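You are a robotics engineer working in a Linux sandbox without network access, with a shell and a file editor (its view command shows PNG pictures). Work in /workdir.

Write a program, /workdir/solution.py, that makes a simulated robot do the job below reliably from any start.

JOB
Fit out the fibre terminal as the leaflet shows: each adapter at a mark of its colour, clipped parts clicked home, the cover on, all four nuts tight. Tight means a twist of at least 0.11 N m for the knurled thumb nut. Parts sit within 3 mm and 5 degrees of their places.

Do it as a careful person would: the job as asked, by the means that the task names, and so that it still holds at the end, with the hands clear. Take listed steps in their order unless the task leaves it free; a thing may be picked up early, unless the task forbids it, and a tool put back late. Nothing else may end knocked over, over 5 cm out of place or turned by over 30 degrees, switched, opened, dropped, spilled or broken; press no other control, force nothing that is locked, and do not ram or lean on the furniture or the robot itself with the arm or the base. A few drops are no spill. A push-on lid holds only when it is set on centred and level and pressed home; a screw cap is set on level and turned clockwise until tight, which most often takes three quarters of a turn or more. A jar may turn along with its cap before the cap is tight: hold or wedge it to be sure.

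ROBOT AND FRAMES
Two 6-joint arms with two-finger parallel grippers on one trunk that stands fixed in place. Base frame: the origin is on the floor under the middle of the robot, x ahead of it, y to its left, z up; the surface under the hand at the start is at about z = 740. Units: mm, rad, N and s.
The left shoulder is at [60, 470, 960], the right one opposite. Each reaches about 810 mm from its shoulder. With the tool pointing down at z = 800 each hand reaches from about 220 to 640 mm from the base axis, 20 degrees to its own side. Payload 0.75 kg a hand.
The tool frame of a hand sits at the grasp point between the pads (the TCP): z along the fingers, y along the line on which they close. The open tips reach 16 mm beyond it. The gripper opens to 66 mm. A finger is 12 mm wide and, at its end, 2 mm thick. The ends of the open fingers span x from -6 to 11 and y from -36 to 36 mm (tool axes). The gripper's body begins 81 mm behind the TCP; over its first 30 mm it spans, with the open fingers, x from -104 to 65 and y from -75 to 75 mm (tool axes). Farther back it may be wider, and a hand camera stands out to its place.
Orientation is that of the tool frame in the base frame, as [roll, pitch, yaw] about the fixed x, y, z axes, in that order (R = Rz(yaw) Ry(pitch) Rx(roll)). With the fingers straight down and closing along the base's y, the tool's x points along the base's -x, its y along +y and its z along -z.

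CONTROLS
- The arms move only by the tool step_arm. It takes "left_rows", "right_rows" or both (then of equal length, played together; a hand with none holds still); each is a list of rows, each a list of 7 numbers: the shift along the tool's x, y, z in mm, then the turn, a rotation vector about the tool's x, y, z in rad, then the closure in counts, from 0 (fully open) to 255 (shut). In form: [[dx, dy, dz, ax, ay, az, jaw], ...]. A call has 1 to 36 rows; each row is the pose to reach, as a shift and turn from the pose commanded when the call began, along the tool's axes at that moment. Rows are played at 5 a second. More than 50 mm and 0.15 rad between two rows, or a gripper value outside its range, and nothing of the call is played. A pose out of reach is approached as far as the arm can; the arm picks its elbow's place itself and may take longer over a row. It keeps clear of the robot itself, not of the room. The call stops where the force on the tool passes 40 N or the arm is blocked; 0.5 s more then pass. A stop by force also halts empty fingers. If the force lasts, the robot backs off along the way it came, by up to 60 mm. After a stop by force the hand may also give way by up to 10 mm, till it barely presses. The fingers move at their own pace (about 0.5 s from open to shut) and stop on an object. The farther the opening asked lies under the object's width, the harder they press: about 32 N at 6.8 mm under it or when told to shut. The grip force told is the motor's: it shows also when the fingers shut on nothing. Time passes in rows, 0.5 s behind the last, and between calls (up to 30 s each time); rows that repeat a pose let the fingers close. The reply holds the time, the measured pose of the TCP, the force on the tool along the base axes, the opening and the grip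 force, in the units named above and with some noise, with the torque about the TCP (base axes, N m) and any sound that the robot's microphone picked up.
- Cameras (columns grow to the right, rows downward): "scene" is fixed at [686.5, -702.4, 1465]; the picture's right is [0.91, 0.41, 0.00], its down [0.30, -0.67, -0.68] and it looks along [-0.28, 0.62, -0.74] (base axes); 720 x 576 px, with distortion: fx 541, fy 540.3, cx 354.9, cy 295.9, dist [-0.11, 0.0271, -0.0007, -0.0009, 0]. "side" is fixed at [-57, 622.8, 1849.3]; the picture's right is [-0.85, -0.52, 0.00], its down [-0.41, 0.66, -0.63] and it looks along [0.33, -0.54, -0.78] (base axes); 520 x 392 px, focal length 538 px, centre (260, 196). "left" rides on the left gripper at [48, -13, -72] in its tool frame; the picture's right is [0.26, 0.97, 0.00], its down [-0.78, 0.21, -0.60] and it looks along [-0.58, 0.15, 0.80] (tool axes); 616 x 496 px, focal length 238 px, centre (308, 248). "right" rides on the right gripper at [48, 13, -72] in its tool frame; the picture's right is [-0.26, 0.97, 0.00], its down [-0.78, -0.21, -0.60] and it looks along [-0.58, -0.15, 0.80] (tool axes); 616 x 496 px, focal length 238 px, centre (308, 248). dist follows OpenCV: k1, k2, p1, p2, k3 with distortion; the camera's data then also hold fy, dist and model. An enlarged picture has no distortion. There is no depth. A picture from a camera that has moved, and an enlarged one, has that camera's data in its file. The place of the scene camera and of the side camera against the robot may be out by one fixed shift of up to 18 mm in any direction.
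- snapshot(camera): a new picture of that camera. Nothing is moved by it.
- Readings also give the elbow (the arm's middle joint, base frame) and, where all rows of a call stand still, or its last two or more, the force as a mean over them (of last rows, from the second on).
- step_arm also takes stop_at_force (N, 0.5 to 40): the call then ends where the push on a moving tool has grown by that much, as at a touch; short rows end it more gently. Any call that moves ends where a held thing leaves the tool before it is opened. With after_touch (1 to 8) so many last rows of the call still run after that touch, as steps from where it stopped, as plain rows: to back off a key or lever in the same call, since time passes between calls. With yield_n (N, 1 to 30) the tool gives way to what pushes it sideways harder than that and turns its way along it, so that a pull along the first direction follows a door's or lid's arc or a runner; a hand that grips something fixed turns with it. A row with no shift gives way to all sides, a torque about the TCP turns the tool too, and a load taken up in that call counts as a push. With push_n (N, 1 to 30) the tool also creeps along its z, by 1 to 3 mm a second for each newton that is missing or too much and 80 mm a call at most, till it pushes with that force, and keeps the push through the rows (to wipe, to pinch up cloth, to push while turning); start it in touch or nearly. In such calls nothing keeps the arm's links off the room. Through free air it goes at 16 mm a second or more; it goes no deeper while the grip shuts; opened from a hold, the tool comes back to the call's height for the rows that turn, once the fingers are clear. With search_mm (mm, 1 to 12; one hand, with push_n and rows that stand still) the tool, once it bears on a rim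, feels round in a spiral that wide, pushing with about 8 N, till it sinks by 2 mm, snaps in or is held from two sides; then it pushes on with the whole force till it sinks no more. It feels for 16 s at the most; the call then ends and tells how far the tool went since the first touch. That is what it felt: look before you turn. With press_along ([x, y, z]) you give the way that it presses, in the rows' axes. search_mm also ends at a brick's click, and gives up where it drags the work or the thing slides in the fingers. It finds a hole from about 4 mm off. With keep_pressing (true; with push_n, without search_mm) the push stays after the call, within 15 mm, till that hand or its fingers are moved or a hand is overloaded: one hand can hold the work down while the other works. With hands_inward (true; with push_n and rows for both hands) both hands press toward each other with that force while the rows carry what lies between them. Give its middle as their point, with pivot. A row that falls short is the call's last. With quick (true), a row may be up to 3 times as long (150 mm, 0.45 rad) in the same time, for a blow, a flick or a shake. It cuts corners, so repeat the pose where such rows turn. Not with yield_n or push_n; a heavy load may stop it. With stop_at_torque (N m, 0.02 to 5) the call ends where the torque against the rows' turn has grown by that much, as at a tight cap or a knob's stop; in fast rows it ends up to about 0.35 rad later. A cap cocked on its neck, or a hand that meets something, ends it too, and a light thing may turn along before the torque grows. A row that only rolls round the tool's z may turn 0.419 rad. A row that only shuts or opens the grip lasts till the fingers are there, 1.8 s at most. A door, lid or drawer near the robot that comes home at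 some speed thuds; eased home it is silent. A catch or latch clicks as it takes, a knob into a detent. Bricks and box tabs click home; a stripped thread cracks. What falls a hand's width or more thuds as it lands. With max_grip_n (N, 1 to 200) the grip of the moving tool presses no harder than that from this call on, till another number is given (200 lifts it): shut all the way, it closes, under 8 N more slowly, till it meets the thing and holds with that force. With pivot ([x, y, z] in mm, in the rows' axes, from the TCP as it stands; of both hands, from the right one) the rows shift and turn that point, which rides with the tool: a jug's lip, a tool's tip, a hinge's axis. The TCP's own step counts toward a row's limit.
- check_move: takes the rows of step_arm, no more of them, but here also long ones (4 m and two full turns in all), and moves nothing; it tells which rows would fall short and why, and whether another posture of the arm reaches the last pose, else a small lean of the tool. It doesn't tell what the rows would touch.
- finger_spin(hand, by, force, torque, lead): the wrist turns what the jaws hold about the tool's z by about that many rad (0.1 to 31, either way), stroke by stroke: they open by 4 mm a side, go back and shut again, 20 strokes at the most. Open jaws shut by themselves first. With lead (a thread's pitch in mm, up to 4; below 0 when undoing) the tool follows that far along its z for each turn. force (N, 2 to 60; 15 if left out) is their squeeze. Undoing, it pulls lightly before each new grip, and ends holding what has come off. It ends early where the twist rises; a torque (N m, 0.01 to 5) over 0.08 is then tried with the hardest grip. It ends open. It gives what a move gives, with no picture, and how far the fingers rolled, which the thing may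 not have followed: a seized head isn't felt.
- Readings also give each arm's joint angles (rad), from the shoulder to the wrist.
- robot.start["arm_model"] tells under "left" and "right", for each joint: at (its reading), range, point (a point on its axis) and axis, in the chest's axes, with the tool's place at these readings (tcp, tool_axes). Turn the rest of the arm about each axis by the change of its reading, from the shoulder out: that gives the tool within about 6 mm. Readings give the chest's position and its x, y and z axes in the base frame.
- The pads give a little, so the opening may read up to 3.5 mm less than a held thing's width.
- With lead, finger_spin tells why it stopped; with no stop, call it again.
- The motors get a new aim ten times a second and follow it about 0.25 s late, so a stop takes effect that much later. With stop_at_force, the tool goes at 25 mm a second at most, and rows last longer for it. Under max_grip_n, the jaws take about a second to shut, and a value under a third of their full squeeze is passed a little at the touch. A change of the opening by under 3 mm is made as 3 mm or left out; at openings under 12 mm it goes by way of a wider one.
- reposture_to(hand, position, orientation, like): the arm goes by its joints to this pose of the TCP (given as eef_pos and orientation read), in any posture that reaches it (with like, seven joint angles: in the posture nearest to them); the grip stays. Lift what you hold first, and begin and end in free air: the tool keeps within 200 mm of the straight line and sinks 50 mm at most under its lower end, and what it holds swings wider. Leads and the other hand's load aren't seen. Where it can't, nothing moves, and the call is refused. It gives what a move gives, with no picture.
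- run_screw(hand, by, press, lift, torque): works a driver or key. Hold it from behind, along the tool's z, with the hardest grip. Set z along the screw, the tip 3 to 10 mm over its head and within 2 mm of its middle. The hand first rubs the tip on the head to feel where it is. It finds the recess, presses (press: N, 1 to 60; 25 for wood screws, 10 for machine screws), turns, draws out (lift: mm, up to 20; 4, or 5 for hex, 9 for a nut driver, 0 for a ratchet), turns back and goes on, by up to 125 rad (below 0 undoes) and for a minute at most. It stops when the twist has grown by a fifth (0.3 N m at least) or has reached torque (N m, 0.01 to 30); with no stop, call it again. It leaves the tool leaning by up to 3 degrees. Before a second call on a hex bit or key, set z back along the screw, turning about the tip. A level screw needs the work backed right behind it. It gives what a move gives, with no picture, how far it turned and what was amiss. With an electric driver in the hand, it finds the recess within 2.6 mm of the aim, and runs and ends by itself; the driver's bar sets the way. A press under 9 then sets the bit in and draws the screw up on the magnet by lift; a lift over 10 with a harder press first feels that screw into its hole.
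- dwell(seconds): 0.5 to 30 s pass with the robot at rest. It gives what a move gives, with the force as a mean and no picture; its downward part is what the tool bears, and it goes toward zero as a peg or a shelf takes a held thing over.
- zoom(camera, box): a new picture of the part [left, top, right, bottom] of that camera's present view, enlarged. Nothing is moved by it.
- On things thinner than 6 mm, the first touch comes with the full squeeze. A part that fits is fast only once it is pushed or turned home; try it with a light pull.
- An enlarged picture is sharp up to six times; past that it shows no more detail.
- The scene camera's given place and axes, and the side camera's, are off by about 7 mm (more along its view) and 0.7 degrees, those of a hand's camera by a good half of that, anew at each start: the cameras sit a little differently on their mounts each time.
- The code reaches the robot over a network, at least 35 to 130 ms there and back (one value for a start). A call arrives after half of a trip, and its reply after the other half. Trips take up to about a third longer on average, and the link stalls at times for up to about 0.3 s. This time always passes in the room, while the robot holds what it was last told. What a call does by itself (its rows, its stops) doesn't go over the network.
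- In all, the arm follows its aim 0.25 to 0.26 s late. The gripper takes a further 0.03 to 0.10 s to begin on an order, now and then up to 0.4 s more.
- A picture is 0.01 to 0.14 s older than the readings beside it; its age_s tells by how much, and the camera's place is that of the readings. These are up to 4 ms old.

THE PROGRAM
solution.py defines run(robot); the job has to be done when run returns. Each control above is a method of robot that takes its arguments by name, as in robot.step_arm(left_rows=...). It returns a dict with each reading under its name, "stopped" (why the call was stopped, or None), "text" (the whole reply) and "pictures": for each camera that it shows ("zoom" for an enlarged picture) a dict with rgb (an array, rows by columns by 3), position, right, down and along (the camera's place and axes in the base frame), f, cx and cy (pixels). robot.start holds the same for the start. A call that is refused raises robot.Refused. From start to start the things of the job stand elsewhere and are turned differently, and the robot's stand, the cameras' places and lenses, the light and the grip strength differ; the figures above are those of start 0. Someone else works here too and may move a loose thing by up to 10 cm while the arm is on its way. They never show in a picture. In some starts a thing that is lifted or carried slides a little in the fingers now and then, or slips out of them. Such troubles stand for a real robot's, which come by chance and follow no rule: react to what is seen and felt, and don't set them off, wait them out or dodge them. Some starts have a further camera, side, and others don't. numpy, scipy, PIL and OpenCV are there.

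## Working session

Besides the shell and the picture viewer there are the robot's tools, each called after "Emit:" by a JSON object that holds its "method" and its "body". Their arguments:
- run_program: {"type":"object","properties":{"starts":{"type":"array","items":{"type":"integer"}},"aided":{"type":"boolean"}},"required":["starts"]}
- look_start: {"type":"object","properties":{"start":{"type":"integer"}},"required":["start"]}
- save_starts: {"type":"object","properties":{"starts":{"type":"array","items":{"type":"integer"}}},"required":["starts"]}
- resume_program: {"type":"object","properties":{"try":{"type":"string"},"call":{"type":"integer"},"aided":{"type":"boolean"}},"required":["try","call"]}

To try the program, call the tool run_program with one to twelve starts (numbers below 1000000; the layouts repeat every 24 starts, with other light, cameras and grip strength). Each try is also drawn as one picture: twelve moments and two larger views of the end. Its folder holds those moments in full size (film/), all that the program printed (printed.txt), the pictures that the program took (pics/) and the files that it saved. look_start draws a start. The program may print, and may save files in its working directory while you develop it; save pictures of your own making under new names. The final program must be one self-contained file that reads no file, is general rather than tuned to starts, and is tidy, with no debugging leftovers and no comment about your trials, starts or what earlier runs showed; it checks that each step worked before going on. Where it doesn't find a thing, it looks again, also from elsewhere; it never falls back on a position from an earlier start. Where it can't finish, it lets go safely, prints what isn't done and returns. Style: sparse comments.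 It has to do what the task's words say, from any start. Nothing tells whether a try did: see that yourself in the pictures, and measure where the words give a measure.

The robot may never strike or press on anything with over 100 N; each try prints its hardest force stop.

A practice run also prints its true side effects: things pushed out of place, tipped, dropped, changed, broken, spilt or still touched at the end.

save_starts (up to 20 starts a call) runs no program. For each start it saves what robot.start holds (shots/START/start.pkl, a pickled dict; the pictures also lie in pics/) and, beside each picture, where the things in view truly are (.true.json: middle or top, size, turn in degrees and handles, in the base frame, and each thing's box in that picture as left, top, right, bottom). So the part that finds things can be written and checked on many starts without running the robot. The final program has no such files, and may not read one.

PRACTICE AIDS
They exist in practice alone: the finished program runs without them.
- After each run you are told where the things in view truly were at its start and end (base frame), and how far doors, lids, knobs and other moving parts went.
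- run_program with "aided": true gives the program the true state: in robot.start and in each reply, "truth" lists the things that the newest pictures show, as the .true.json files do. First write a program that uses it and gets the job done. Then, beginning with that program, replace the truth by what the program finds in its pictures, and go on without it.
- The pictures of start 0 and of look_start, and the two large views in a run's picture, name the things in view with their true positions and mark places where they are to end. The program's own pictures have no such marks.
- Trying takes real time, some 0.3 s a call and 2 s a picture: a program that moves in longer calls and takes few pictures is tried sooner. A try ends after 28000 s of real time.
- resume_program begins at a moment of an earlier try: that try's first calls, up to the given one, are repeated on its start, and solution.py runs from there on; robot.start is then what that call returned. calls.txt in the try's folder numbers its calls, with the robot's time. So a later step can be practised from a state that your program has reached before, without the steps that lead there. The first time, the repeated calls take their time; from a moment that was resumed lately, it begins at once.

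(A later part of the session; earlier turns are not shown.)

```bash
cd /workdir && cat src/e_chain.py src/f_arm.py src/g_eye.py
```

```text
# ---------------------------------------------------------------- kinematics

JOINTS = [0, 1, 3, 4, 5, 6]
TOOL_AT_ZERO = np.array([[0., 0, 1], [0, 1, 0], [-1, 0, 0]])
DOWN = np.diag([-1., 1, -1])


def about(axis, angle):
    """Rotation matrices about x, y or z (0, 1, 2) for an array of angles."""
    angle = np.asarray(angle, float)
    i, j = (axis + 1) % 3, (axis + 2) % 3
    R = np.zeros(angle.shape + (3, 3))
    R[..., axis, axis] = 1
    R[..., i, i] = R[..., j, j] = np.cos(angle)
    R[..., j, i] = np.sin(angle)
    R[..., i, j] = -R[..., j, i]
    return R


class Chain:
    """Waist, shoulder, elbow and a spherical wrist, measured from the robot's arm model."""

    def __init__(self, model, height):
        P, at = np.array(model["point"])[JOINTS], np.array(model["at"])[JOINTS]
        axes, tcp = np.array(model["axis"])[JOINTS], np.array(model["tcp"])
        self.sign = np.sign([axes[0, 2], 1, 1, axes[3] @ (P[4] - P[2]), 1, axes[5] @ (tcp - P[4])])
        at = at * self.sign
        self.shoulder = P[1] + Z * height
        upper = P[2] - P[1]
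        self.upper, self.fore, self.hand = norm(upper), norm(P[4] - P[2]), norm(tcp - P[4])
        self.crook = np.arctan2(upper @ rot(Z * at[0])[:, 0], upper[2]) - at[1]

    def frames(self, q):
        """The tool's pose, and a point on each joint's axis with that axis."""
        waist = about(2, q[0])
        fore = waist @ about(1, q[1] + q[2] - PI / 2)
        rolled = fore @ about(0, q[3])
        hand = rolled @ about(1, q[4]) @ about(0, q[5])
        elbow = self.shoulder + waist @ about(1, q[1] + self.crook)[:, 2] * self.upper
        wrist = elbow + fore[:, 0] * self.fore
        points = np.array([self.shoulder, self.shoulder, elbow, wrist, wrist, wrist])
        axes = np.array([Z, waist[:, 1], waist[:, 1], fore[:, 0], rolled[:, 1], hand[:, 0]])
        return pose(wrist + hand[:, 0] * self.hand, hand @ TOOL_AT_ZERO), points, axes

    def fk(self, q):
        return self.frames(q)[0]

    def jacobian(self, q, at=None):
        T, points, axes = self.frames(q)
        return np.vstack([np.cross(axes, (T[:3, 3] if at is None else at) - points).T, axes.T])

    def ik(self, T):
        """Joint angles for one pose or a stack of them, elbow up; beyond reach the elbow is straight."""
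        R = T[..., :3, :3]
        d = T[..., :3, 3] - R[..., 2] * self.hand - self.shoulder
        waist, out, up = np.arctan2(d[..., 1], d[..., 0]), np.hypot(d[..., 0], d[..., 1]), d[..., 2]
        a, b = self.upper, self.fore
        bend = np.arccos(np.clip((out ** 2 + up ** 2 - a * a - b * b) / (2 * a * b), -1, 1))
        lean = np.arctan2(out, up) - np.arctan2(b * np.sin(bend), a + b * np.cos(bend))
        M = np.swapaxes(about(2, waist) @ about(1, lean + bend - PI / 2), -1, -2) @ R @ TOOL_AT_ZERO.T
        return np.stack([waist, lean - self.crook, bend + self.crook, np.arctan2(M[..., 1, 0], -M[..., 2, 0]),
                         np.arccos(np.clip(M[..., 0, 0], -1, 1)), np.arctan2(M[..., 0, 1], M[..., 0, 2])], -1)


# ---------------------------------------------------------------- arms

STIFFNESS = np.array([43, 265, 227, 10, 37, 10.4]) * 1e3  # N mm / rad
TIP, OPEN, PAD_X = 16.3, 66.0, 3.3
TABLE = 740.0


def finger(opening, side, levels, margin=0.0):
    """Corners of a finger's tapering cross-section at some heights along the tool's z."""
    rows = []
    for z in levels:
        back = TIP - z
        xs = (-1.6 - 0.362 * back - margin, 8.3 + 0.2 * back + margin)
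        ys = (0.1 + 0.102 * back - margin, 1.4 + 0.435 * back + margin)
        rows += [(x, side * (opening / 2 + y), z + margin) for x in xs for y in ys]
    return np.array(rows)


def gripper(opening):
    """Points on the hand's hull: fingers, rail, camera and the bulge opposite it."""
    fingers = [finger(opening, side, (TIP, 9, 0, -12, -28, -45, -60)) for side in (-1, 1)]
    body = [(x, y, -81) for x in (-28, 0, 28) for y in range(-75, 76, 25)]
    body += [(x, y, -60) for x in (38, 60) for y in (-26, 0, 26)] + [(68, y, -85) for y in (-26, 0, 26)]
    body += [(x, y, z) for x, z in ((-55, -81), (-80, -81), (-104, -81), (-104, -125)) for y in (-32, 0, 32)]
    return np.vstack(fingers + [body, [(x, y, -150) for x in (-35, 35) for y in (-35, 35)]])


class Trouble(Exception):
    """A step did not work out; the caller looks again and tries anew."""


class Arm:
    """One soft arm. Poses are true ones: its motors' angles plus the offsets found by calibration."""

    def __init__(self, robot, name):
        self.robot, self.name = robot, name
        self.chain = Chain(robot.start["arm_model"][name], robot.start["chest position"][2])
        self.offset, self.trim = np.zeros(6), np.zeros(6)
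        self.jaw, self.load, self.sightings = 0, 0.0, []
        self.take(robot.start)
        self.told_mount = inv(self.chain.fk(self.motors)) @ camera_pose(robot.start["pictures"][name])
        self.mount = self.told_mount
        self.aim, self.aim_known = self.motors + self.droop(), False

    def take(self, reply):
        get = lambda key: np.array(reply[self.name + "_" + key])
        tick = rad(0.1)
        q = np.round(get("joint angles")[JOINTS] * self.chain.sign / tick) * tick
        T, weight = self.chain.fk(q), np.repeat([1 / 0.08, 1 / 0.0009], 3)
        R = Rotation.from_euler("xyz", get("orientation")).as_matrix()
        miss = np.r_[get("eef_pos") - T[:3, 3], rotvec(R @ T[:3, :3].T)] * weight
        J = self.chain.jacobian(q) * weight[:, None]
        self.motors = q + np.linalg.solve(J.T @ J + np.eye(6) / 0.0005 ** 2, J.T @ miss)
        self.force, self.torque = get("contact_force"), get("torque")
        self.opening, self.text = float(get("opening")), reply["text"]

    @property
    def q(self):
        return self.motors + self.offset

    @property
    def tool(self):
        return self.chain.fk(self.q)

    def droop(self, q=None):
        """How far the commands have to lead the joints to bear the arm's weight."""
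        T, points, axes = self.chain.frames(self.q if q is None else q)
        weights = ((2, (points[1] + points[2]) / 2, 17.0), (3, (points[2] + points[3]) / 2, 3.0),
                   (6, apply(T, (-5, 0, -130)), 5.2), (6, T[:3, 3], self.load))
        torque = np.zeros(6)
        for joints, at, newtons in weights:
            torque[:joints] += (axes * np.cross(at - points, Z * newtons)).sum(1)[:joints]
        return torque / STIFFNESS

    def friction(self, q=None):
        return np.array([5.3, 3 + 520 * abs(self.droop(q)[1]), 6, 2.5, 2.5, 5]) * 1e-3

    def command(self, q, way=0.0):
        """What to tell the motors so that the joints, moving that way, stop at q."""
        return q - self.offset + self.droop(q) + self.trim + self.friction(q) * way

    def play(self, aims, jaw=None, **options):
        """Sends the motors through these joint angles; returns whether all rows were played."""
        if jaw is not None:
            self.jaw = int(np.clip(round(255 * (1 - jaw / OPEN)), 0, 255))
        steps = [self.aim]
        for aim in aims:
            last, count = steps[-1], 0
            while True:
                count += 1
                between = [last + (aim - last) * k / count for k in range(count + 1)]
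                poses = [self.chain.fk(q) for q in between]
                gaps = np.array([gap(a, b) for a, b in zip(poses, poses[1:])])
                if norm(gaps[:, :3], axis=1).max() < 48 and norm(gaps[:, 3:], axis=1).max() < 0.145:
                    break
            steps += between[1:]
        steps = steps[1:]
        while steps:
            origin, count = self.chain.fk(self.aim), 0
            while count < min(len(steps), 36) and np.abs(steps[count] - self.aim)[[0, 3, 4, 5]].sum() < 2.9:
                count += 1
            rows = [gap(origin, self.chain.fk(q)).tolist() + [self.jaw] for q in steps[:count]]
            reply = self.robot.step_arm(**{self.name + "_rows": rows}, **options)
            self.take(reply)
            if reply["stopped"] or "short" in self.text or "would meet" in self.text:
                self.aim, self.aim_known = self.command(self.q), False
                return False
            self.aim, steps = steps[count - 1], steps[count:]
        return True

    def anchor(self):
        """Makes the commanded pose a known one again, in free air."""
        aim = self.command(self.q)
        T = self.chain.fk(aim)
        self.take(self.robot.reposture_to(
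            hand=self.name, position=T[:3, 3].tolist(),
            orientation=Rotation.from_matrix(T[:3, :3]).as_euler("xyz").tolist(),
            like=np.insert(aim * self.chain.sign, 2, 0).tolist()))
        self.aim, self.aim_known = aim, True

    def glide(self, path, jaw=None, **options):
        """Follows joint angles, with each joint's friction taken up ahead of the motion."""
        path = [self.q] + list(path)
        ways = [np.clip((b - a) / 0.002, -1, 1) for a, b in zip(path, path[1:])]
        aims = [self.command(q, way) for q, way in zip(path[1:], ways)]
        return self.play([self.command(path[0], 0.7 * ways[0])] + aims, jaw, **options)

    def line(self, T, step=30.0):
        start = self.tool
        d = gap(start, T)
        count = int(max(norm(d[:3]) / step, norm(d[3:]) / 0.13)) + 1
        return [self.chain.ik(nudge(start, d * k / count)) for k in range(1, count + 1)]

    def slide(self, T, step=30.0, jaw=None, **options):
        return self.glide(self.line(T, step), jaw, **options)


def camera_pose(picture):
    u, _, v = np.linalg.svd(np.c_[picture["right"], picture["down"], picture["along"]])
    return pose(picture["position"], u @ v)


def within_reach(q):
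    """Whether joint angles (one set or a stack) keep clear of the limits and of the arm's singular postures."""
    return ((np.abs(q[..., 0]) < 2.0) & (q[..., 1] > -1.3) & (q[..., 1] < 1.13) & (q[..., 2] > 0.62) & (q[..., 2] < 2.75)
            & (np.abs(q[..., 3]) < 1.5) & (q[..., 4] > 0.35) & (q[..., 4] < 2.08) & (np.abs(q[..., 5]) < 2.92))


# ---------------------------------------------------------------- hand cameras

class Sight(View):
    """A hand camera's picture, with the fingers masked."""

    def __init__(self, arm, picture):
        super().__init__(picture)
        self.motors = arm.chain.ik(camera_pose(picture) @ inv(arm.told_mount))
        self.opening = arm.opening
        self.place(arm)

    def place(self, arm):
        self.tool = arm.chain.fk(self.motors + arm.offset)
        self.camera = self.tool @ arm.mount
        self.eye = self.camera[:3, 3]
        blind = np.zeros(self.rgb.shape[:2], np.uint8)
        for side in (-1, 1):
            for levels in ((TIP, -45), (-45, -55, -65, -75, -85)):
                C = apply(inv(arm.mount), finger(self.opening, side, levels, 0.5))
                cv2.fillConvexPoly(blind, cv2.convexHull(self.project(C[C[:, 2] > 5]).astype(np.int32)), 1)
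        self.blind = cv2.dilate(blind, np.ones((3, 3))) > 0

    def pixels(self, P):
        return self.project(apply(inv(self.camera), P))

    def ground(self, uv, z):
        rays = self.rays(uv) @ self.camera[:3, :3].T
        return self.eye + rays * (z - self.eye[2]) / np.minimum(rays[..., 2:], -1e-3)


def snapshot(arm):
    return Sight(arm, arm.robot.snapshot(camera=arm.name)["pictures"][arm.name])


def close_up(arm, point, radius):
    """An enlarged picture of a ball round a point, or None where that is out of view."""
    picture = arm.robot.start["pictures"][arm.name]
    size = np.array(picture["rgb"].shape[1::-1])
    C = apply(inv(arm.tool @ arm.mount), point)
    middle = C[:2] / max(C[2], 1) * picture["f"] + size / 2
    if (middle < 0).any() or (middle > size).any():
        return None
    half = np.clip(radius * picture["f"] * norm(C) / C[2] ** 2 / size[1], 1 / 12, 0.5) * size
    middle = np.clip(middle, half, size - half)
    box = np.r_[np.ceil(middle - half), np.floor(middle + half)].astype(int).tolist()
    return Sight(arm, arm.robot.zoom(camera=arm.name, box=box)["pictures"]["zoom"])


def viewpoint(arm, point, distance, R, ahead=0.1):
    """The tool pose with orientation R whose camera sees the point clear of the fingers."""
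    return pose(point - R @ (arm.mount[:3, 3] + distance * unit([-ahead, -0.003 * arm.mount[1, 3], 1])), R)


def leaning(yaw, tilt=0.0, towards=0.0):
    """Tool orientation: turned by yaw from the start's, the fingers then swung out of the vertical towards a heading."""
    return rot(np.array([np.sin(towards), -np.cos(towards), 0]) * tilt) @ rot(Z * yaw) @ DOWN


def shell_candidates(view, table):
    """Poses suggested by pale patches of the shell's size."""
    light = cv2.GaussianBlur(view.rgb.astype(np.float32), (0, 0), 1.2)[..., :2].mean(2)
    grid = np.stack(np.meshgrid(*map(np.arange, view.size)), -1)
    P = view.ground(grid, table + 14)
    bench = (np.abs(P[..., 0] - 430) < 260) & (np.abs(P[..., 1]) < 480) & ~view.blind
    found = []
    for ratio in (1.3, 1.18, 1.45) if bench.sum() > 2000 else ():
        pale = (light > ratio * np.median(light[bench])) & bench
        pale = cv2.morphologyEx(pale.astype(np.uint8), cv2.MORPH_CLOSE, np.ones((5, 5)))
        count, labels = cv2.connectedComponents(cv2.morphologyEx(pale, cv2.MORPH_OPEN, np.ones((9, 9))))
        for k in range(1, count):
            middle, (a, b), turn = cv2.minAreaRect(P[labels == k, :2].astype(np.float32))
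            if 160 < max(a, b) < 275 and 100 < min(a, b) < 185:
                W = flat(*middle, table, rad(turn) + (b > a) * PI / 2)
                if all(norm(W[:3, 3] - V[:3, 3]) > 8 for V in found):
                    found += [W, W @ turned(Z, PI)]
    return found


WIDE = ((7, 4, 0.06, 5.0), (3, 2, 0.03, 2.5), (1.2, 1, 0.01, 1.2))


def fit_shell(view, W, stages=WIDE, things=((SHELL, HERE),)):
    edges = lambda T: Edges(view, things, T, floor=HERE)
    T = hunt(edges, inv(view.camera) @ W, SHELL.centre, stages)
    return refine([edges(T)], T, T, spread(20, 5), (3, 1.5, 0.8))


class FingerEdges(Edges):
    """The outlines of the fingers' ends, for a tool at T in the camera's frame."""

    def __init__(self, view, T):
        self.view, P, D = view, [], []
        for side in (-1, 1):
            corners = finger(view.opening, side, (TIP, -15))
            ring = cv2.convexHull(view.project(apply(T, corners)).astype(np.float32), returnPoints=False)[:, 0]
            for i, j in zip(ring, np.roll(ring, -1)):
                if min(i, j) < 4 and i ^ j in (1, 2, 4):
                    s = np.linspace(0.1, 0.9, int(norm(corners[j] - corners[i]) / 1.2) + 1)
                    P.append(corners[i] + s[:, None] * (corners[j] - corners[i]))
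                    D.append(np.tile(unit(corners[j] - corners[i]), (len(s), 1)))
        self.P, self.D = np.vstack(P), np.vstack(D)
        self.change, self.weight = -np.ones_like(self.P), np.ones(len(self.P))
        self.sure = self.weight > 0


def fit_fingers(arm, view):
    """Where the tool lies in its camera's frame."""
    view.blind = np.zeros_like(view.blind)
    told = inv(arm.told_mount)
    stages = ((4, 0, 0.05, 2.5), (1.5, 0, 0.02, 1.0), (0.5, 0, 0.01, 0.4))
    T = hunt(lambda T: FingerEdges(view, T), told, Z * TIP, stages)
    return refine([FingerEdges(view, T)], T, told, spread(8, 0.4), (1.5, 0.8, 0.5))


def adjoint(T):
    """Maps a nudge of a frame to the same motion as a nudge of the frame at T in it."""
    R, p = T[:3, :3], T[:3, 3]
    return np.block([[R.T, R.T @ np.cross(p, np.eye(3))], [np.zeros((3, 3)), R.T]])


def calibrate(arms, W):
    """Joint offsets and camera mounts that best explain the arms' sightings of the shell; returns its pose."""
    play = np.diag(np.r_[0.15, 0.15, 0.15, rad([0.12, 0.12, 0.08])] ** 2)
    root = lambda covariance: np.linalg.cholesky(inv(covariance)).T
    rows = []
    for k, arm in enumerate(arms):
        for motors, fit in arm.sightings:
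            A = np.eye(6) if motors is None else adjoint(arm.mount @ fit.T)
            rows.append((k, motors, fit.T, root(inv(fit.info + spread(20, 5)) + A @ play @ A.T)))
    sigma = np.r_[100, 100, 2, 1, np.tile(np.r_[rad([1, 0.5, 0.5, 3, 1, 3]), 4, 4, 6, rad([0.4, 0.4, 0.4])], len(arms))]
    W = flat(W[0, 3], W[1, 3], TABLE, heading(W[:, 0]))

    def misses(x):
        shell, own = W @ flat(*x[:4]), x[4:].reshape(-1, 2, 6)
        to_camera = [inv(nudge(arm.told_mount, d[1])) for arm, d in zip(arms, own)]
        return np.array([L @ gap(T, to_camera[k] if motors is None else
                                 to_camera[k] @ inv(arms[k].chain.fk(motors + own[k, 0])) @ shell)
                         for k, motors, T, L in rows])

    x = np.r_[np.zeros(4), np.ravel([(arm.offset, gap(arm.told_mount, arm.mount)) for arm in arms])]
    for scale in (40, 20, 8, 4, 4):
        miss = misses(x)
        trust = 1 / np.sqrt(1 + (norm(miss, axis=1, keepdims=True) / scale) ** 2)
        J = np.array([((misses(x + d) - miss) * trust).ravel() for d in np.diag(sigma) * 1e-4]).T / 1e-4
        x = x - sigma * np.linalg.solve(J.T @ J + np.eye(len(x)), J.T @ (miss * trust).ravel() + x / sigma)
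    for arm, (offset, mount) in zip(arms, x[4:].reshape(-1, 2, 6)):
        arm.offset, arm.mount = offset, nudge(arm.told_mount, mount)
    return W @ flat(*x[:4]), norm(misses(x), axis=1)
```

```bash
cd /workdir && cat dev/lib.py dev/x2.py dev/ba.py dev/t9.py dev/t10.py dev/truth.py dev/mont.py; cat solution.py
```

```text
import glob,sys,pickle,json
for _f in sorted(glob.glob('/workdir/src/*.py')):
    exec(compile(open(_f).read(),_f,'exec'),globals())
np.set_printoptions(suppress=True,linewidth=200,precision=2)
from mont import mont
def campose(p):
    u,_,v=np.linalg.svd(np.c_[p['right'],p['down'],p['along']])
    return pose(p['position'],u@v)
def draw(view,edges,T,met=None,scale=1,img=None):
    if img is None: img=cv2.resize(view.rgb[:,:,::-1],None,fx=scale,fy=scale,interpolation=cv2.INTER_CUBIC).copy()
    uv=view.project(apply(T,edges.P))
    for k,p in enumerate(uv):
        c=(0,255,255) if met is None else ((0,255,0) if met[k]>0.25 else (0,0,255))
        cv2.circle(img,tuple(((p+0.5)*scale*16-8).astype(int)),12,c,-1,cv2.LINE_AA,4)
    return img
from lib import *
def hop(a,T,z=865):
    q1=a.chain.ik(T); S=a.tool
    up=lambda T: shifted(T,Z*max(0,z-T[2,3]))
    qa,qb=a.chain.ik(up(S)),a.chain.ik(up(T))
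    n=int(np.abs(qb-qa).max()/0.1)+1
    ok=a.glide([qa]+[qa+(qb-qa)*k/n for k in range(1,n+1)]+[q1])
    if not ok: print('SHORT',a.text[:200]); a.anchor()
    return ok
def park(a):
    s=np.sign(a.chain.shoulder[1]); hop(a,pose((330,520*s,980),DOWN))
def pic(v): return dict(rgb=v.rgb,f=v.f,cx=v.c[0]+.5,cy=v.c[1]+.5,motors=v.motors,opening=v.opening)
def quick_calib(a,W,anchored,n,log=None,seed=0):
    rng=np.random.default_rng(seed); S=[]; k=0
    while len(S)<n and k<3000:
        k+=1
        R=leaning(rng.uniform(-PI,PI),rad(rng.uniform(0,32)),rng.uniform(-PI,PI))
        if len(S)<1: R=leaning(rng.uniform(-.5,.5),rad(rng.uniform(0,30)),heading(W[:3,3]-a.chain.shoulder))
        T=viewpoint(a,W[:3,3],rng.uniform(190,330) if S else 300,R)
        if not within_reach(a.chain.ik(T)) or T[2,3]<850 or T[0,3]>520 or T[0,3]<270: continue
        hop(a,T); v=snapshot(a)
        Ws=[W] if S or anchored else shell_candidates(v,740)
        if not S and anchored: Ws=[c for c in shell_candidates(v,740) if c[:3,0]@W[:3,0]>0]+[W]
        f=max((fit_shell(v,c) for c in Ws),key=lambda f:f.support)
        if f.support>0.65:
            S.append((v.motors,f)); 
            if len(S)==1 and not anchored: W=v.camera@f.T; W=flat(*W[:2,3],740,heading(W[:,0]))
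            W2,res=calibrate(a,S,W,anchored)
            if not anchored: W=W2
            if log is not None: log.append(dict(kind='shell',hand=a.name,pic=pic(v),T=f.T,info=f.info))
        print(a.name,'sup %.2f'%f.support,end='; ')
    print('\noff',np.degrees(a.offset),'mount',gap(a.told_mount,a.mount)*[1,1,1,57,57,57],'W',W[:3,3],np.degrees(heading(W[:,0])),'res',res)
    return W
from lib import *
def move_points(sh,sh2,P,owner):
    Q=P.copy(); nb=len(sh.lo); b=owner<nb; o=owner[b]
    u=(P[b]-sh.lo[o])/(sh.hi[o]-sh.lo[o]); Q[b]=sh2.lo[o]+u*(sh2.hi[o]-sh2.lo[o])
    o=owner[~b]-nb; c,c2=sh.cyl[o],sh2.cyl[o]; p=P[~b]
    Q[~b]=np.c_[c2[:,:2]+(p[:,:2]-c[:,:2])*(c2[:,2]/c[:,2])[:,None], c2[:,3]+(p[:,2]-c[:,3])/(c[:,4]-c[:,3])*(c2[:,4]-c2[:,3])]
    return Q
def ba(make,p,frames,fixed=(),reaches=(3,2.5,2,1.5,1.2,1,0.8,0.6,0.5),floor=np.eye(4),sig=3.0,up=Z):
    names=[k for k in p if k not in fixed]; n=len(names); p=dict(p); p0=dict(p)
    for reach in reaches:
        sh=make(p); alts=[make({**p,k:p[k]+0.01}) for k in names]
        data=[]
        for fr in frames:
            rows=[]
            for v in fr['views']:
                e=Edges(v,[(sh,np.eye(4))],fr['T'],floor=floor,pixels=5,up=up)
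                if len(e.P)<10: continue
                off,pw,J,sc=e.search(fr['T'],reach)
                Jp=np.stack([((move_points(sh,a,e.P,e.owner)-e.P)/0.01*J[:,:3]).sum(1) for a in alts],1)
                rows.append((off,pw,J,sc,Jp,e.weight))
            data.append([np.concatenate(x) for x in zip(*rows)])
        dp=np.zeros(n); ds=[np.zeros(6) for _ in frames]
        for width in np.geomspace(0.6*reach,0.25*reach,5):
            S=np.eye(n)/sig**2; g=-(np.array([p[k]-p0[k] for k in names])+dp)/sig**2; back=[]
            for fr,(off,pw,J,sc,Jp,wt),d in zip(frames,data,ds):
                noise=np.hypot(0.35,0.1*sc); miss=off-(J@d+Jp@dp)[:,None]
                bel=pw**2*np.exp(-0.5*(miss/np.maximum(width*sc,1.5*noise)[:,None])**2); b=bel.argmax(1); r=np.arange(len(b))
                w=wt*bel[r,b]/(bel[r,b]+0.15)/noise**2/20; m=miss[r,b]
                A=J.T@(J*w[:,None])+fr.get('info',spread(10,5)); Bm=J.T@(Jp*w[:,None]); ga=J.T@(w*m); Ai=inv(A)
                if 'prior' in fr: ga=ga-fr['info']@(gap(fr['prior'],fr['T'])+d)
                S+=Jp.T@(Jp*w[:,None])-Bm.T@Ai@Bm; g+=Jp.T@(w*m)-Bm.T@Ai@ga; back.append((Ai,Bm,ga))
                fr['sup']=np.minimum((pw*np.exp(-0.5*(miss/(2*noise[:,None]))**2)).max(1)/0.5,1)@wt/wt.sum()
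            st=np.linalg.solve(S,g); dp+=st
            for d,(Ai,Bm,ga) in zip(ds,back): d+=Ai@(ga-Bm@st)
        for k,x in zip(names,dp): p[k]+=x
        for fr,d in zip(frames,ds): fr['T']=nudge(fr['T'],d)
    sd=np.sqrt(np.diag(inv(S)))
    print(' '.join(f'{k}={p[k]:.2f}({s:.2f})' for k,s in zip(names,sd)))
    print('support',np.array([f['sup'] for f in frames]))
    return p
def frames_of(run,test=lambda tag:True):
    L=pickle.load(open(f'/workdir/runs/{run}/log.pkl','rb')); out=[]
    for i,d in enumerate(L):
        for h in('left','right'):
            if h in d['pictures'] and test(d['tag']):
                vs=[View(d['pictures'][h])]
                for e in L[i+1:]:
                    if 'zoom' not in e['pictures']: break
                    vs.append(View(e['pictures']['zoom']))
                out.append(dict(views=vs,C=campose(d['pictures'][h]),state=d['state'],hand=h,tag=d['tag']))
    return out
from lib import *
TR={3:(461,-176,-91),4:(460,-70,-90),7:(405,-105,-88)}
def sight(a,p):
    v=Sight.__new__(Sight); View.__init__(v,p); v.motors,v.opening=p['motors'],p['opening']; v.place(a); return v
if __name__=='__main__':
  ims=[];cal={}
  for s in TR:
    L,R,W,log=pickle.load(open(f'/workdir/runs/010_start{s}/log.pkl','rb'))
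    W0=flat(*TR[s][:2],740,rad(TR[s][2]))
    for a in(R,L): a.sightings=[(d['pic']['motors'],Fit(d['T'],1,1,d['info'])) for d in log if d['kind']=='shell' and d['hand']==a.name]
    W,res=calibrate([R,L],W0); k=0
    for a in(R,L): n=len(a.sightings); a.sightings=[x for x,r in zip(a.sightings,res[k:]) if r<6]; k+=n
    W,res=calibrate([R,L],W0)
    print(s,'W',W[:3,3]-W0[:3,3],'%.2f'%np.degrees(heading(W[:,0])-heading(W0[:,0])),'res',np.median(res).round(1),res.max().round(1))
    for a in(R,L):
        print(' ',a.name,'off',np.degrees(a.offset),'mount',gap(a.told_mount,a.mount)*[1,1,1,57,57,57])
        for d in [d for d in log if d['hand']==a.name and d['kind']=='shell'][:4]:
            v=sight(a,d['pic']); f=fit_fingers(a,v); tip=apply(a.mount@f.T,Z*TIP)-Z*TIP
            print('     sup %.2f'%f.support,'tip miss',tip,np.degrees(rotvec((a.mount@f.T)[:3,:3])),np.sqrt(np.diag(inv(f.info+spread(8,.4))))[:3])
        v=sight(a,d['pic']); im=v.rgb[:,:,::-1].copy(); im[v.blind,2]+=60; ims.append(draw(v,f.edges[0],f.T,f.met,img=im))
    cal[s]=(L,R,W)
  pickle.dump(cal,open('cal10b.pkl','wb'))
  mont(ims,'/tmp/m.png',3,450)
from lib import *
log=pickle.load(open('/workdir/runs/011_start3/log.pkl','rb'))
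sel=[(i,d) for i,d in enumerate(log) if d['kind'] in sys.argv[3:]]
g=lambda d:(255*(d['pic']['rgb'][:,:,::-1]/255.)**0.65).astype(np.uint8)
mont([g(d) for i,d in sel],'/tmp/m.png',int(sys.argv[1]),int(sys.argv[2]),[f"{i} {d['kind']}" for i,d in sel])
import json,glob,numpy as np
def truth(s):
    out={}
    for f in sorted(glob.glob(f'/workdir/shots/{s}/pics/*.true.json')):
        d=json.load(open(f)); d=d if isinstance(d,list) else d.get('things',d)
        for t in d: out[json.dumps([t.get('name'),t['centre']])]=t
    return list(out.values())
if __name__=='__main__':
    for t in truth(1): print(t)
import sys,cv2,numpy as np
def mont(ims,out,cols=3,w=616,labels=None):
    t=[]
    for k,im in enumerate(ims):
        h=int(w*496/616); s=min(w/im.shape[1],h/im.shape[0])
        a=cv2.resize(im,None,fx=s,fy=s,interpolation=cv2.INTER_AREA); c=np.zeros((h,w,3),np.uint8); c[:a.shape[0],:a.shape[1]]=a[:h,:w]
        if labels: cv2.putText(c,str(labels[k]),(4,16),0,0.5,(0,255,255),1,cv2.LINE_AA)
        t.append(c)
    while len(t)%cols: t.append(t[0]*0)
    cv2.imwrite(out,np.vstack([np.hstack(t[i:i+cols]) for i in range(0,len(t),cols)]))
if __name__=='__main__':
    f=sys.argv[4:]
    mont([cv2.imread(x) for x in f],sys.argv[1],int(sys.argv[2]),int(sys.argv[3]),[x.split('/')[-1] for x in f])
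import sys; sys.path.insert(0,'/workdir/dev')
from x2 import *
def run(robot):
    log=[]; L,R,W=pickle.load(open('/workdir/dev/cal10b.pkl','rb'))[3]
    for a in(L,R): a.robot=robot; a.take(robot.start); a.jaw=0; a.anchor()
    rng=np.random.default_rng(0); G=gripper(66)
    def views(a,name,P,rad_,dirs,dist=185):
        for el,az in dirs:
            best=None
            for k in range(400):
                T=viewpoint(a,np.array(P,float),dist+k/8,leaning(rng.uniform(-PI,PI),rad(el+rng.normal(0,3+k/50)),rad(az+rng.normal(0,5+k/10))),0.15); Q=apply(T,G)
                if within_reach(a.chain.ik(T)) and Q[:,2].min()>793 and Q[:,0].max()<640 and not ((Q[:,0]<180)&(Q[:,2]<850)).any(): best=T; break
            if best is None: print('skip',name,el,az); continue
            hop(a,best,880); v=close_up(a,P,rad_)
            if v is not None: log.append(dict(kind=name,hand=a.name,pic=pic(v),P=P))
    try:
        park(L)
        views(R,'adapter',(344,-241,745),19,[(5,0),(45,20),(45,110),(40,-70)])
        views(R,'grommet',(324,-354,746),15,[(5,0),(48,15),(48,100),(45,-60)])
        views(R,'nut',(620,-187,747),14,[(25,20),(45,20),(62,20)])
        views(R,'cover',(486,-431,757),125,[(5,0),(35,0),(40,90),(40,-80)],290)
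        views(R,'tab',(376,-418,765),25,[(5,0),(45,0),(45,80),(45,-80)])
        views(R,'handle',(486,-431,768),35,[(5,0),(45,0),(45,80)])
        views(R,'splitter',(326,-12,746),32,[(5,0),(45,90),(45,20)])
        hop(R,pose((350,-60,980),leaning(.8))); v=snapshot(R); c=v.rgb.astype(float)
        m=((c[...,0]>1.6*c[...,1])&(c[...,1]>1.45*c[...,2])&(c[...,0]>110)).astype(np.uint8); n,l,st,ce=cv2.connectedComponentsWithStats(m)
        H=[v.ground(ce[k],748) for k in range(1,n) if st[k,4]>120]; print('holders',H)
        for P in H[:1]: views(R,'holder',P,20,[(5,0),(45,90),(45,20)])
        park(R)
        for P in H[:2]: views(L,'holder',P,20,[(10,-60),(48,-90),(48,-20),(45,-140)])
        views(L,'splitter',(326,-12,746),32,[(48,-90),(45,-140)])
        views(L,'spool',(385,131,748),25,[(5,0),(40,-40),(60,-40)])
        views(L,'deck',(483,61,745),55,[(10,-40),(45,-90),(45,0),(50,-45)])
        views(L,'clamp',(581,45,744),37,[(20,-40),(45,-90),(50,-10)])
    finally:
        pickle.dump(log,open('log.pkl','wb'))
```

View /workdir/start0/pics/000_scene.png

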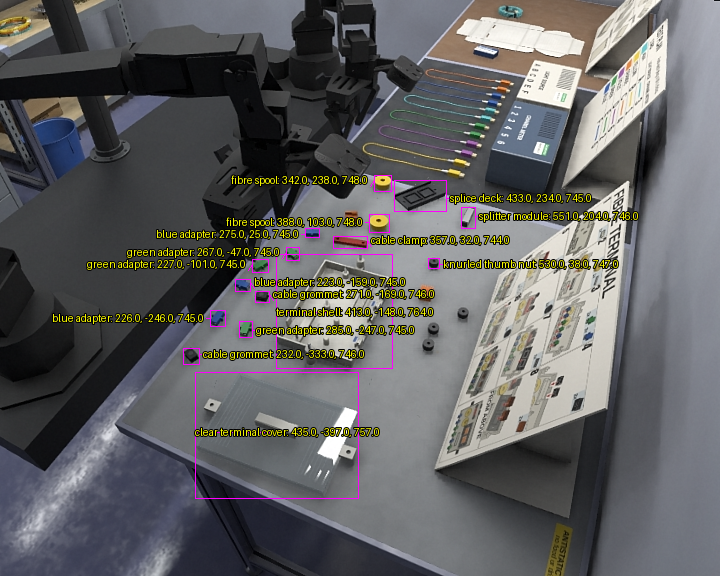

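```bash
cd /workdir && ls runs/002_start0 runs/002_start0/pics runs/003_start11/pics | head -80; cd dev && python3 t10.py 4 400 adapter grommet nut; python3 truth.py
```

```text
runs/002_start0:
calls.txt
film
film.png
pics
printed.txt
solution.py

runs/002_start0/pics:
000_left.json
000_left.png
000_right.json
000_right.png
000_scene.json
000_scene.png
000_side.json
000_side.png
001_zoom.json
001_zoom.png
002_zoom.json
002_zoom.png
003_zoom.json
003_zoom.png
004_zoom.json
004_zoom.png
005_zoom.json
005_zoom.png
006_zoom.json
006_zoom.png
007_zoom.json
007_zoom.png

runs/003_start11/pics:
000_left.json
000_left.png
000_right.json
000_right.png
000_scene.json
000_scene.png
000_side.json
000_side.png
001_zoom.json
001_zoom.png
002_zoom.json
002_zoom.png
003_zoom.json
003_zoom.png
004_zoom.json
004_zoom.png
005_zoom.json
005_zoom.png
006_zoom.json
006_zoom.png
007_zoom.json
007_zoom.png
008_zoom.json
008_zoom.png
009_zoom.json
009_zoom.png
010_zoom.json
010_zoom.png
{'name': 'terminal shell', 'centre': [454.0, -150.0, 764.0], 'size': [237.0, 136.0, 48.0], 'yaw': 94.0, 'tilt': 0, 'foot_top_z': [740.0, 788.0], 'box': [170, 187, 277, 275]}
{'name': 'cable clamp', 'centre': [309.0, 105.0, 744.0], 'size': [68.0, 14.0, 8.0], 'yaw': 60.0, 'tilt': 0, 'foot_top_z': [740.0, 748.0], 'box': [348, 258, 364, 288]}
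{'name': 'splice deck', 'centre': [564.0, 55.0, 745.0], 'size': [100.0, 54.0, 11.0], 'yaw': 160.0, 'tilt': 0, 'foot_top_z': [740.0, 751.0], 'box': [204, 302, 266, 345]}
{'name': 'clear terminal cover', 'centre': [539.0, -389.0, 757.0], 'size': [240.0, 136.0, 34.0], 'yaw': 5.0, 'tilt': 0, 'foot_top_z': [740.0, 774.0], 'box': [84, 154, 189, 222]}
{'name': 'blue adapter', 'centre': [264.0, 40.0, 745.0], 'size': [21.0, 27.0, 10.0], 'yaw': 53.0, 'tilt': 0, 'foot_top_z': [740.0, 750.0], 'box': [342, 237, 356, 247]}
{'name': 'blue adapter', 'centre': [347.0, -191.0, 745.0], 'size': [21.0, 27.0, 10.0], 'yaw': -90.0, 'tilt': 0, 'foot_top_z': [740.0, 750.0], 'box': [245, 194, 258, 205]}
{'name': 'green adapter', 'centre': [276.0, -9.0, 745.0], 'size': [21.0, 27.0, 10.0], 'yaw': -152.0, 'tilt': 0, 'foot_top_z': [740.0, 750.0], 'box': [321, 226, 336, 237]}
{'name': 'green adapter', 'centre': [373.0, -315.0, 745.0], 'size': [21.0, 27.0, 10.0], 'yaw': -9.0, 'tilt': 0, 'foot_top_z': [740.0, 750.0], 'box': [208, 171, 218, 182]}
{'name': 'blue adapter', 'centre': [280.0, -286.0, 745.0], 'size': [21.0, 27.0, 10.0], 'yaw': -109.0, 'tilt': 0, 'foot_top_z': [740.0, 750.0], 'box': [245, 164, 257, 172]}
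{'name': 'green adapter', 'centre': [283.0, -146.0, 745.0], 'size': [21.0, 27.0, 10.0], 'yaw': -61.0, 'tilt': 0, 'foot_top_z': [740.0, 750.0], 'box': [281, 192, 290, 204]}
{'name': 'cable grommet', 'centre': [282.0, -225.0, 746.0], 'size': [21.0, 11.0, 15.0], 'yaw': 59.0, 'tilt': 90, 'foot_top_z': [740.0, 751.0], 'box': [262, 176, 269, 185]}
{'name': 'cable grommet', 'centre': [326.0, -387.0, 746.0], 'size': [21.0, 11.0, 15.0], 'yaw': 173.0, 'tilt': 90, 'foot_top_z': [740.0, 751.0], 'box': [208, 150, 218, 159]}
{'name': 'fibre spool', 'centre': [399.0, 158.0, 748.0], 'size': [39.0, 39.0, 17.0], 'yaw': 141.0, 'tilt': 0, 'foot_top_z': [740.0, 757.0], 'box': [332, 302, 354, 324]}
{'name': 'fibre spool', 'centre': [336.0, 1.0, 748.0], 'size': [39.0, 39.0, 17.0], 'yaw': -58.0, 'tilt': 0, 'foot_top_z': [740.0, 757.0], 'box': [301, 236, 321, 254]}
{'name': 'splitter module', 'centre': [323.0, 228.0, 746.0], 'size': [56.0, 12.0, 15.0], 'yaw': -12.0, 'tilt': 90, 'foot_top_z': [740.0, 752.0], 'box': [384, 308, 416, 329]}
{'name': 'knurled thumb nut', 'centre': [656.0, -61.0, 747.0], 'size': [19.0, 19.0, 14.0], 'yaw': 129.0, 'tilt': 0, 'foot_top_z': [740.0, 754.0], 'box': [152, 299, 163, 310]}
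```

View /tmp/m.png

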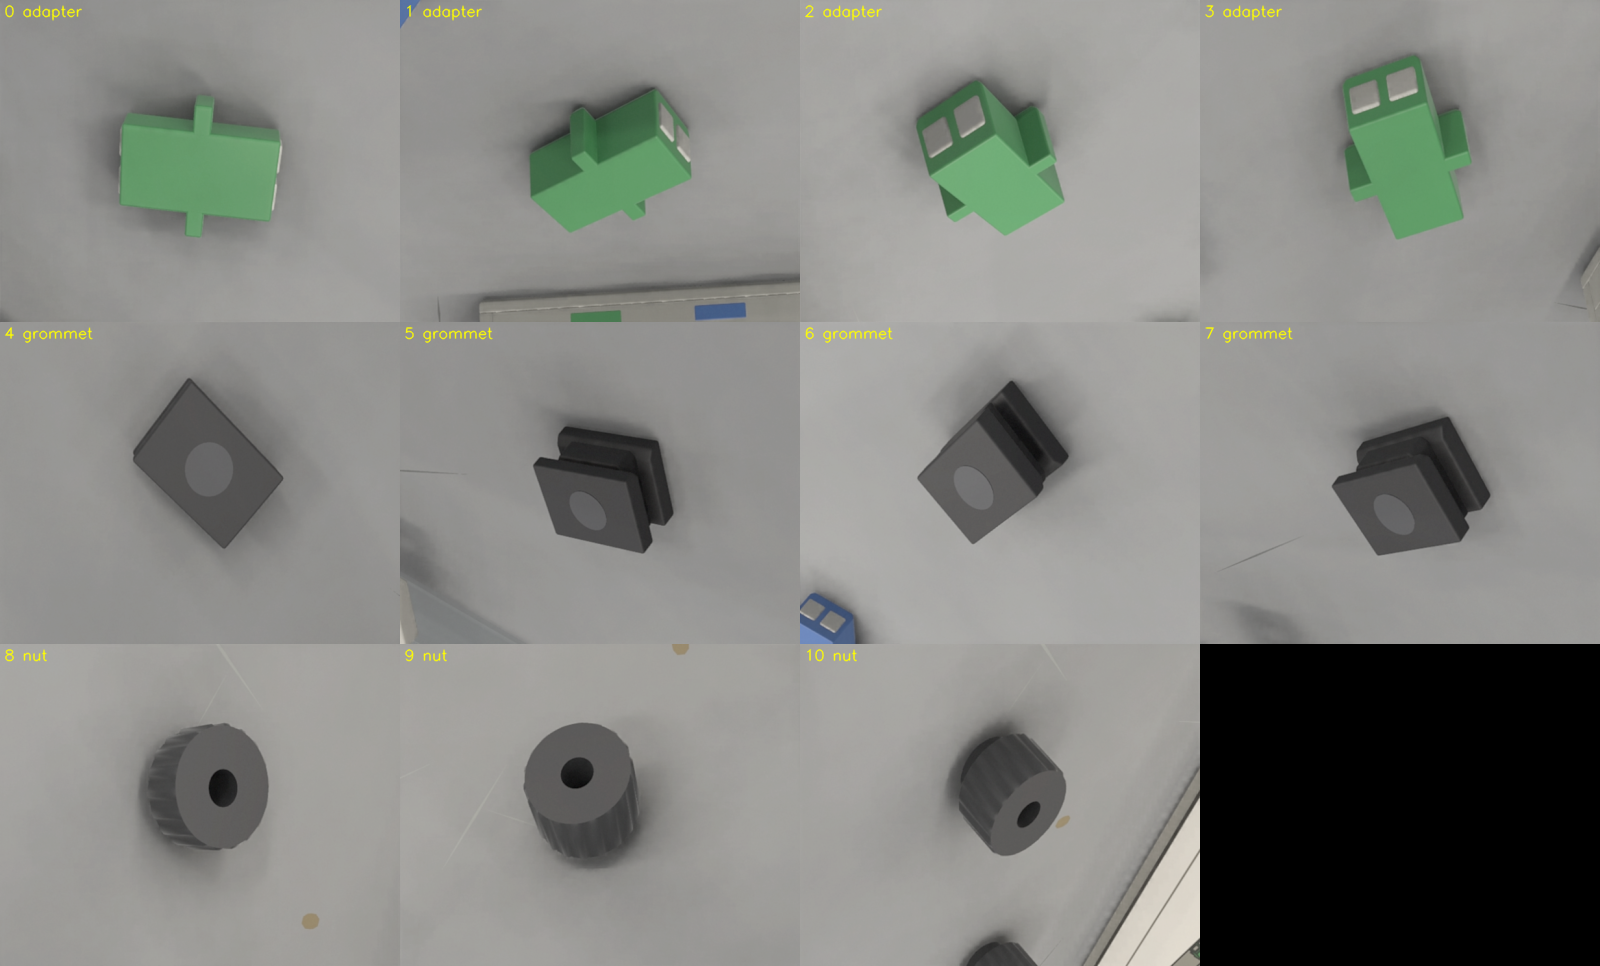

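```bash
cd /workdir/dev && python3 t10.py 4 400 holder deck clamp && cp /tmp/m.png /tmp/m1.png; python3 mont.py /tmp/m2.png 4 450 ../runs/003_start11/pics/0{01,02,03,04,05,06,07,08,09,10}_zoom.png; ls ../runs/004_start3/pics | wc -l
```

```text
72
```

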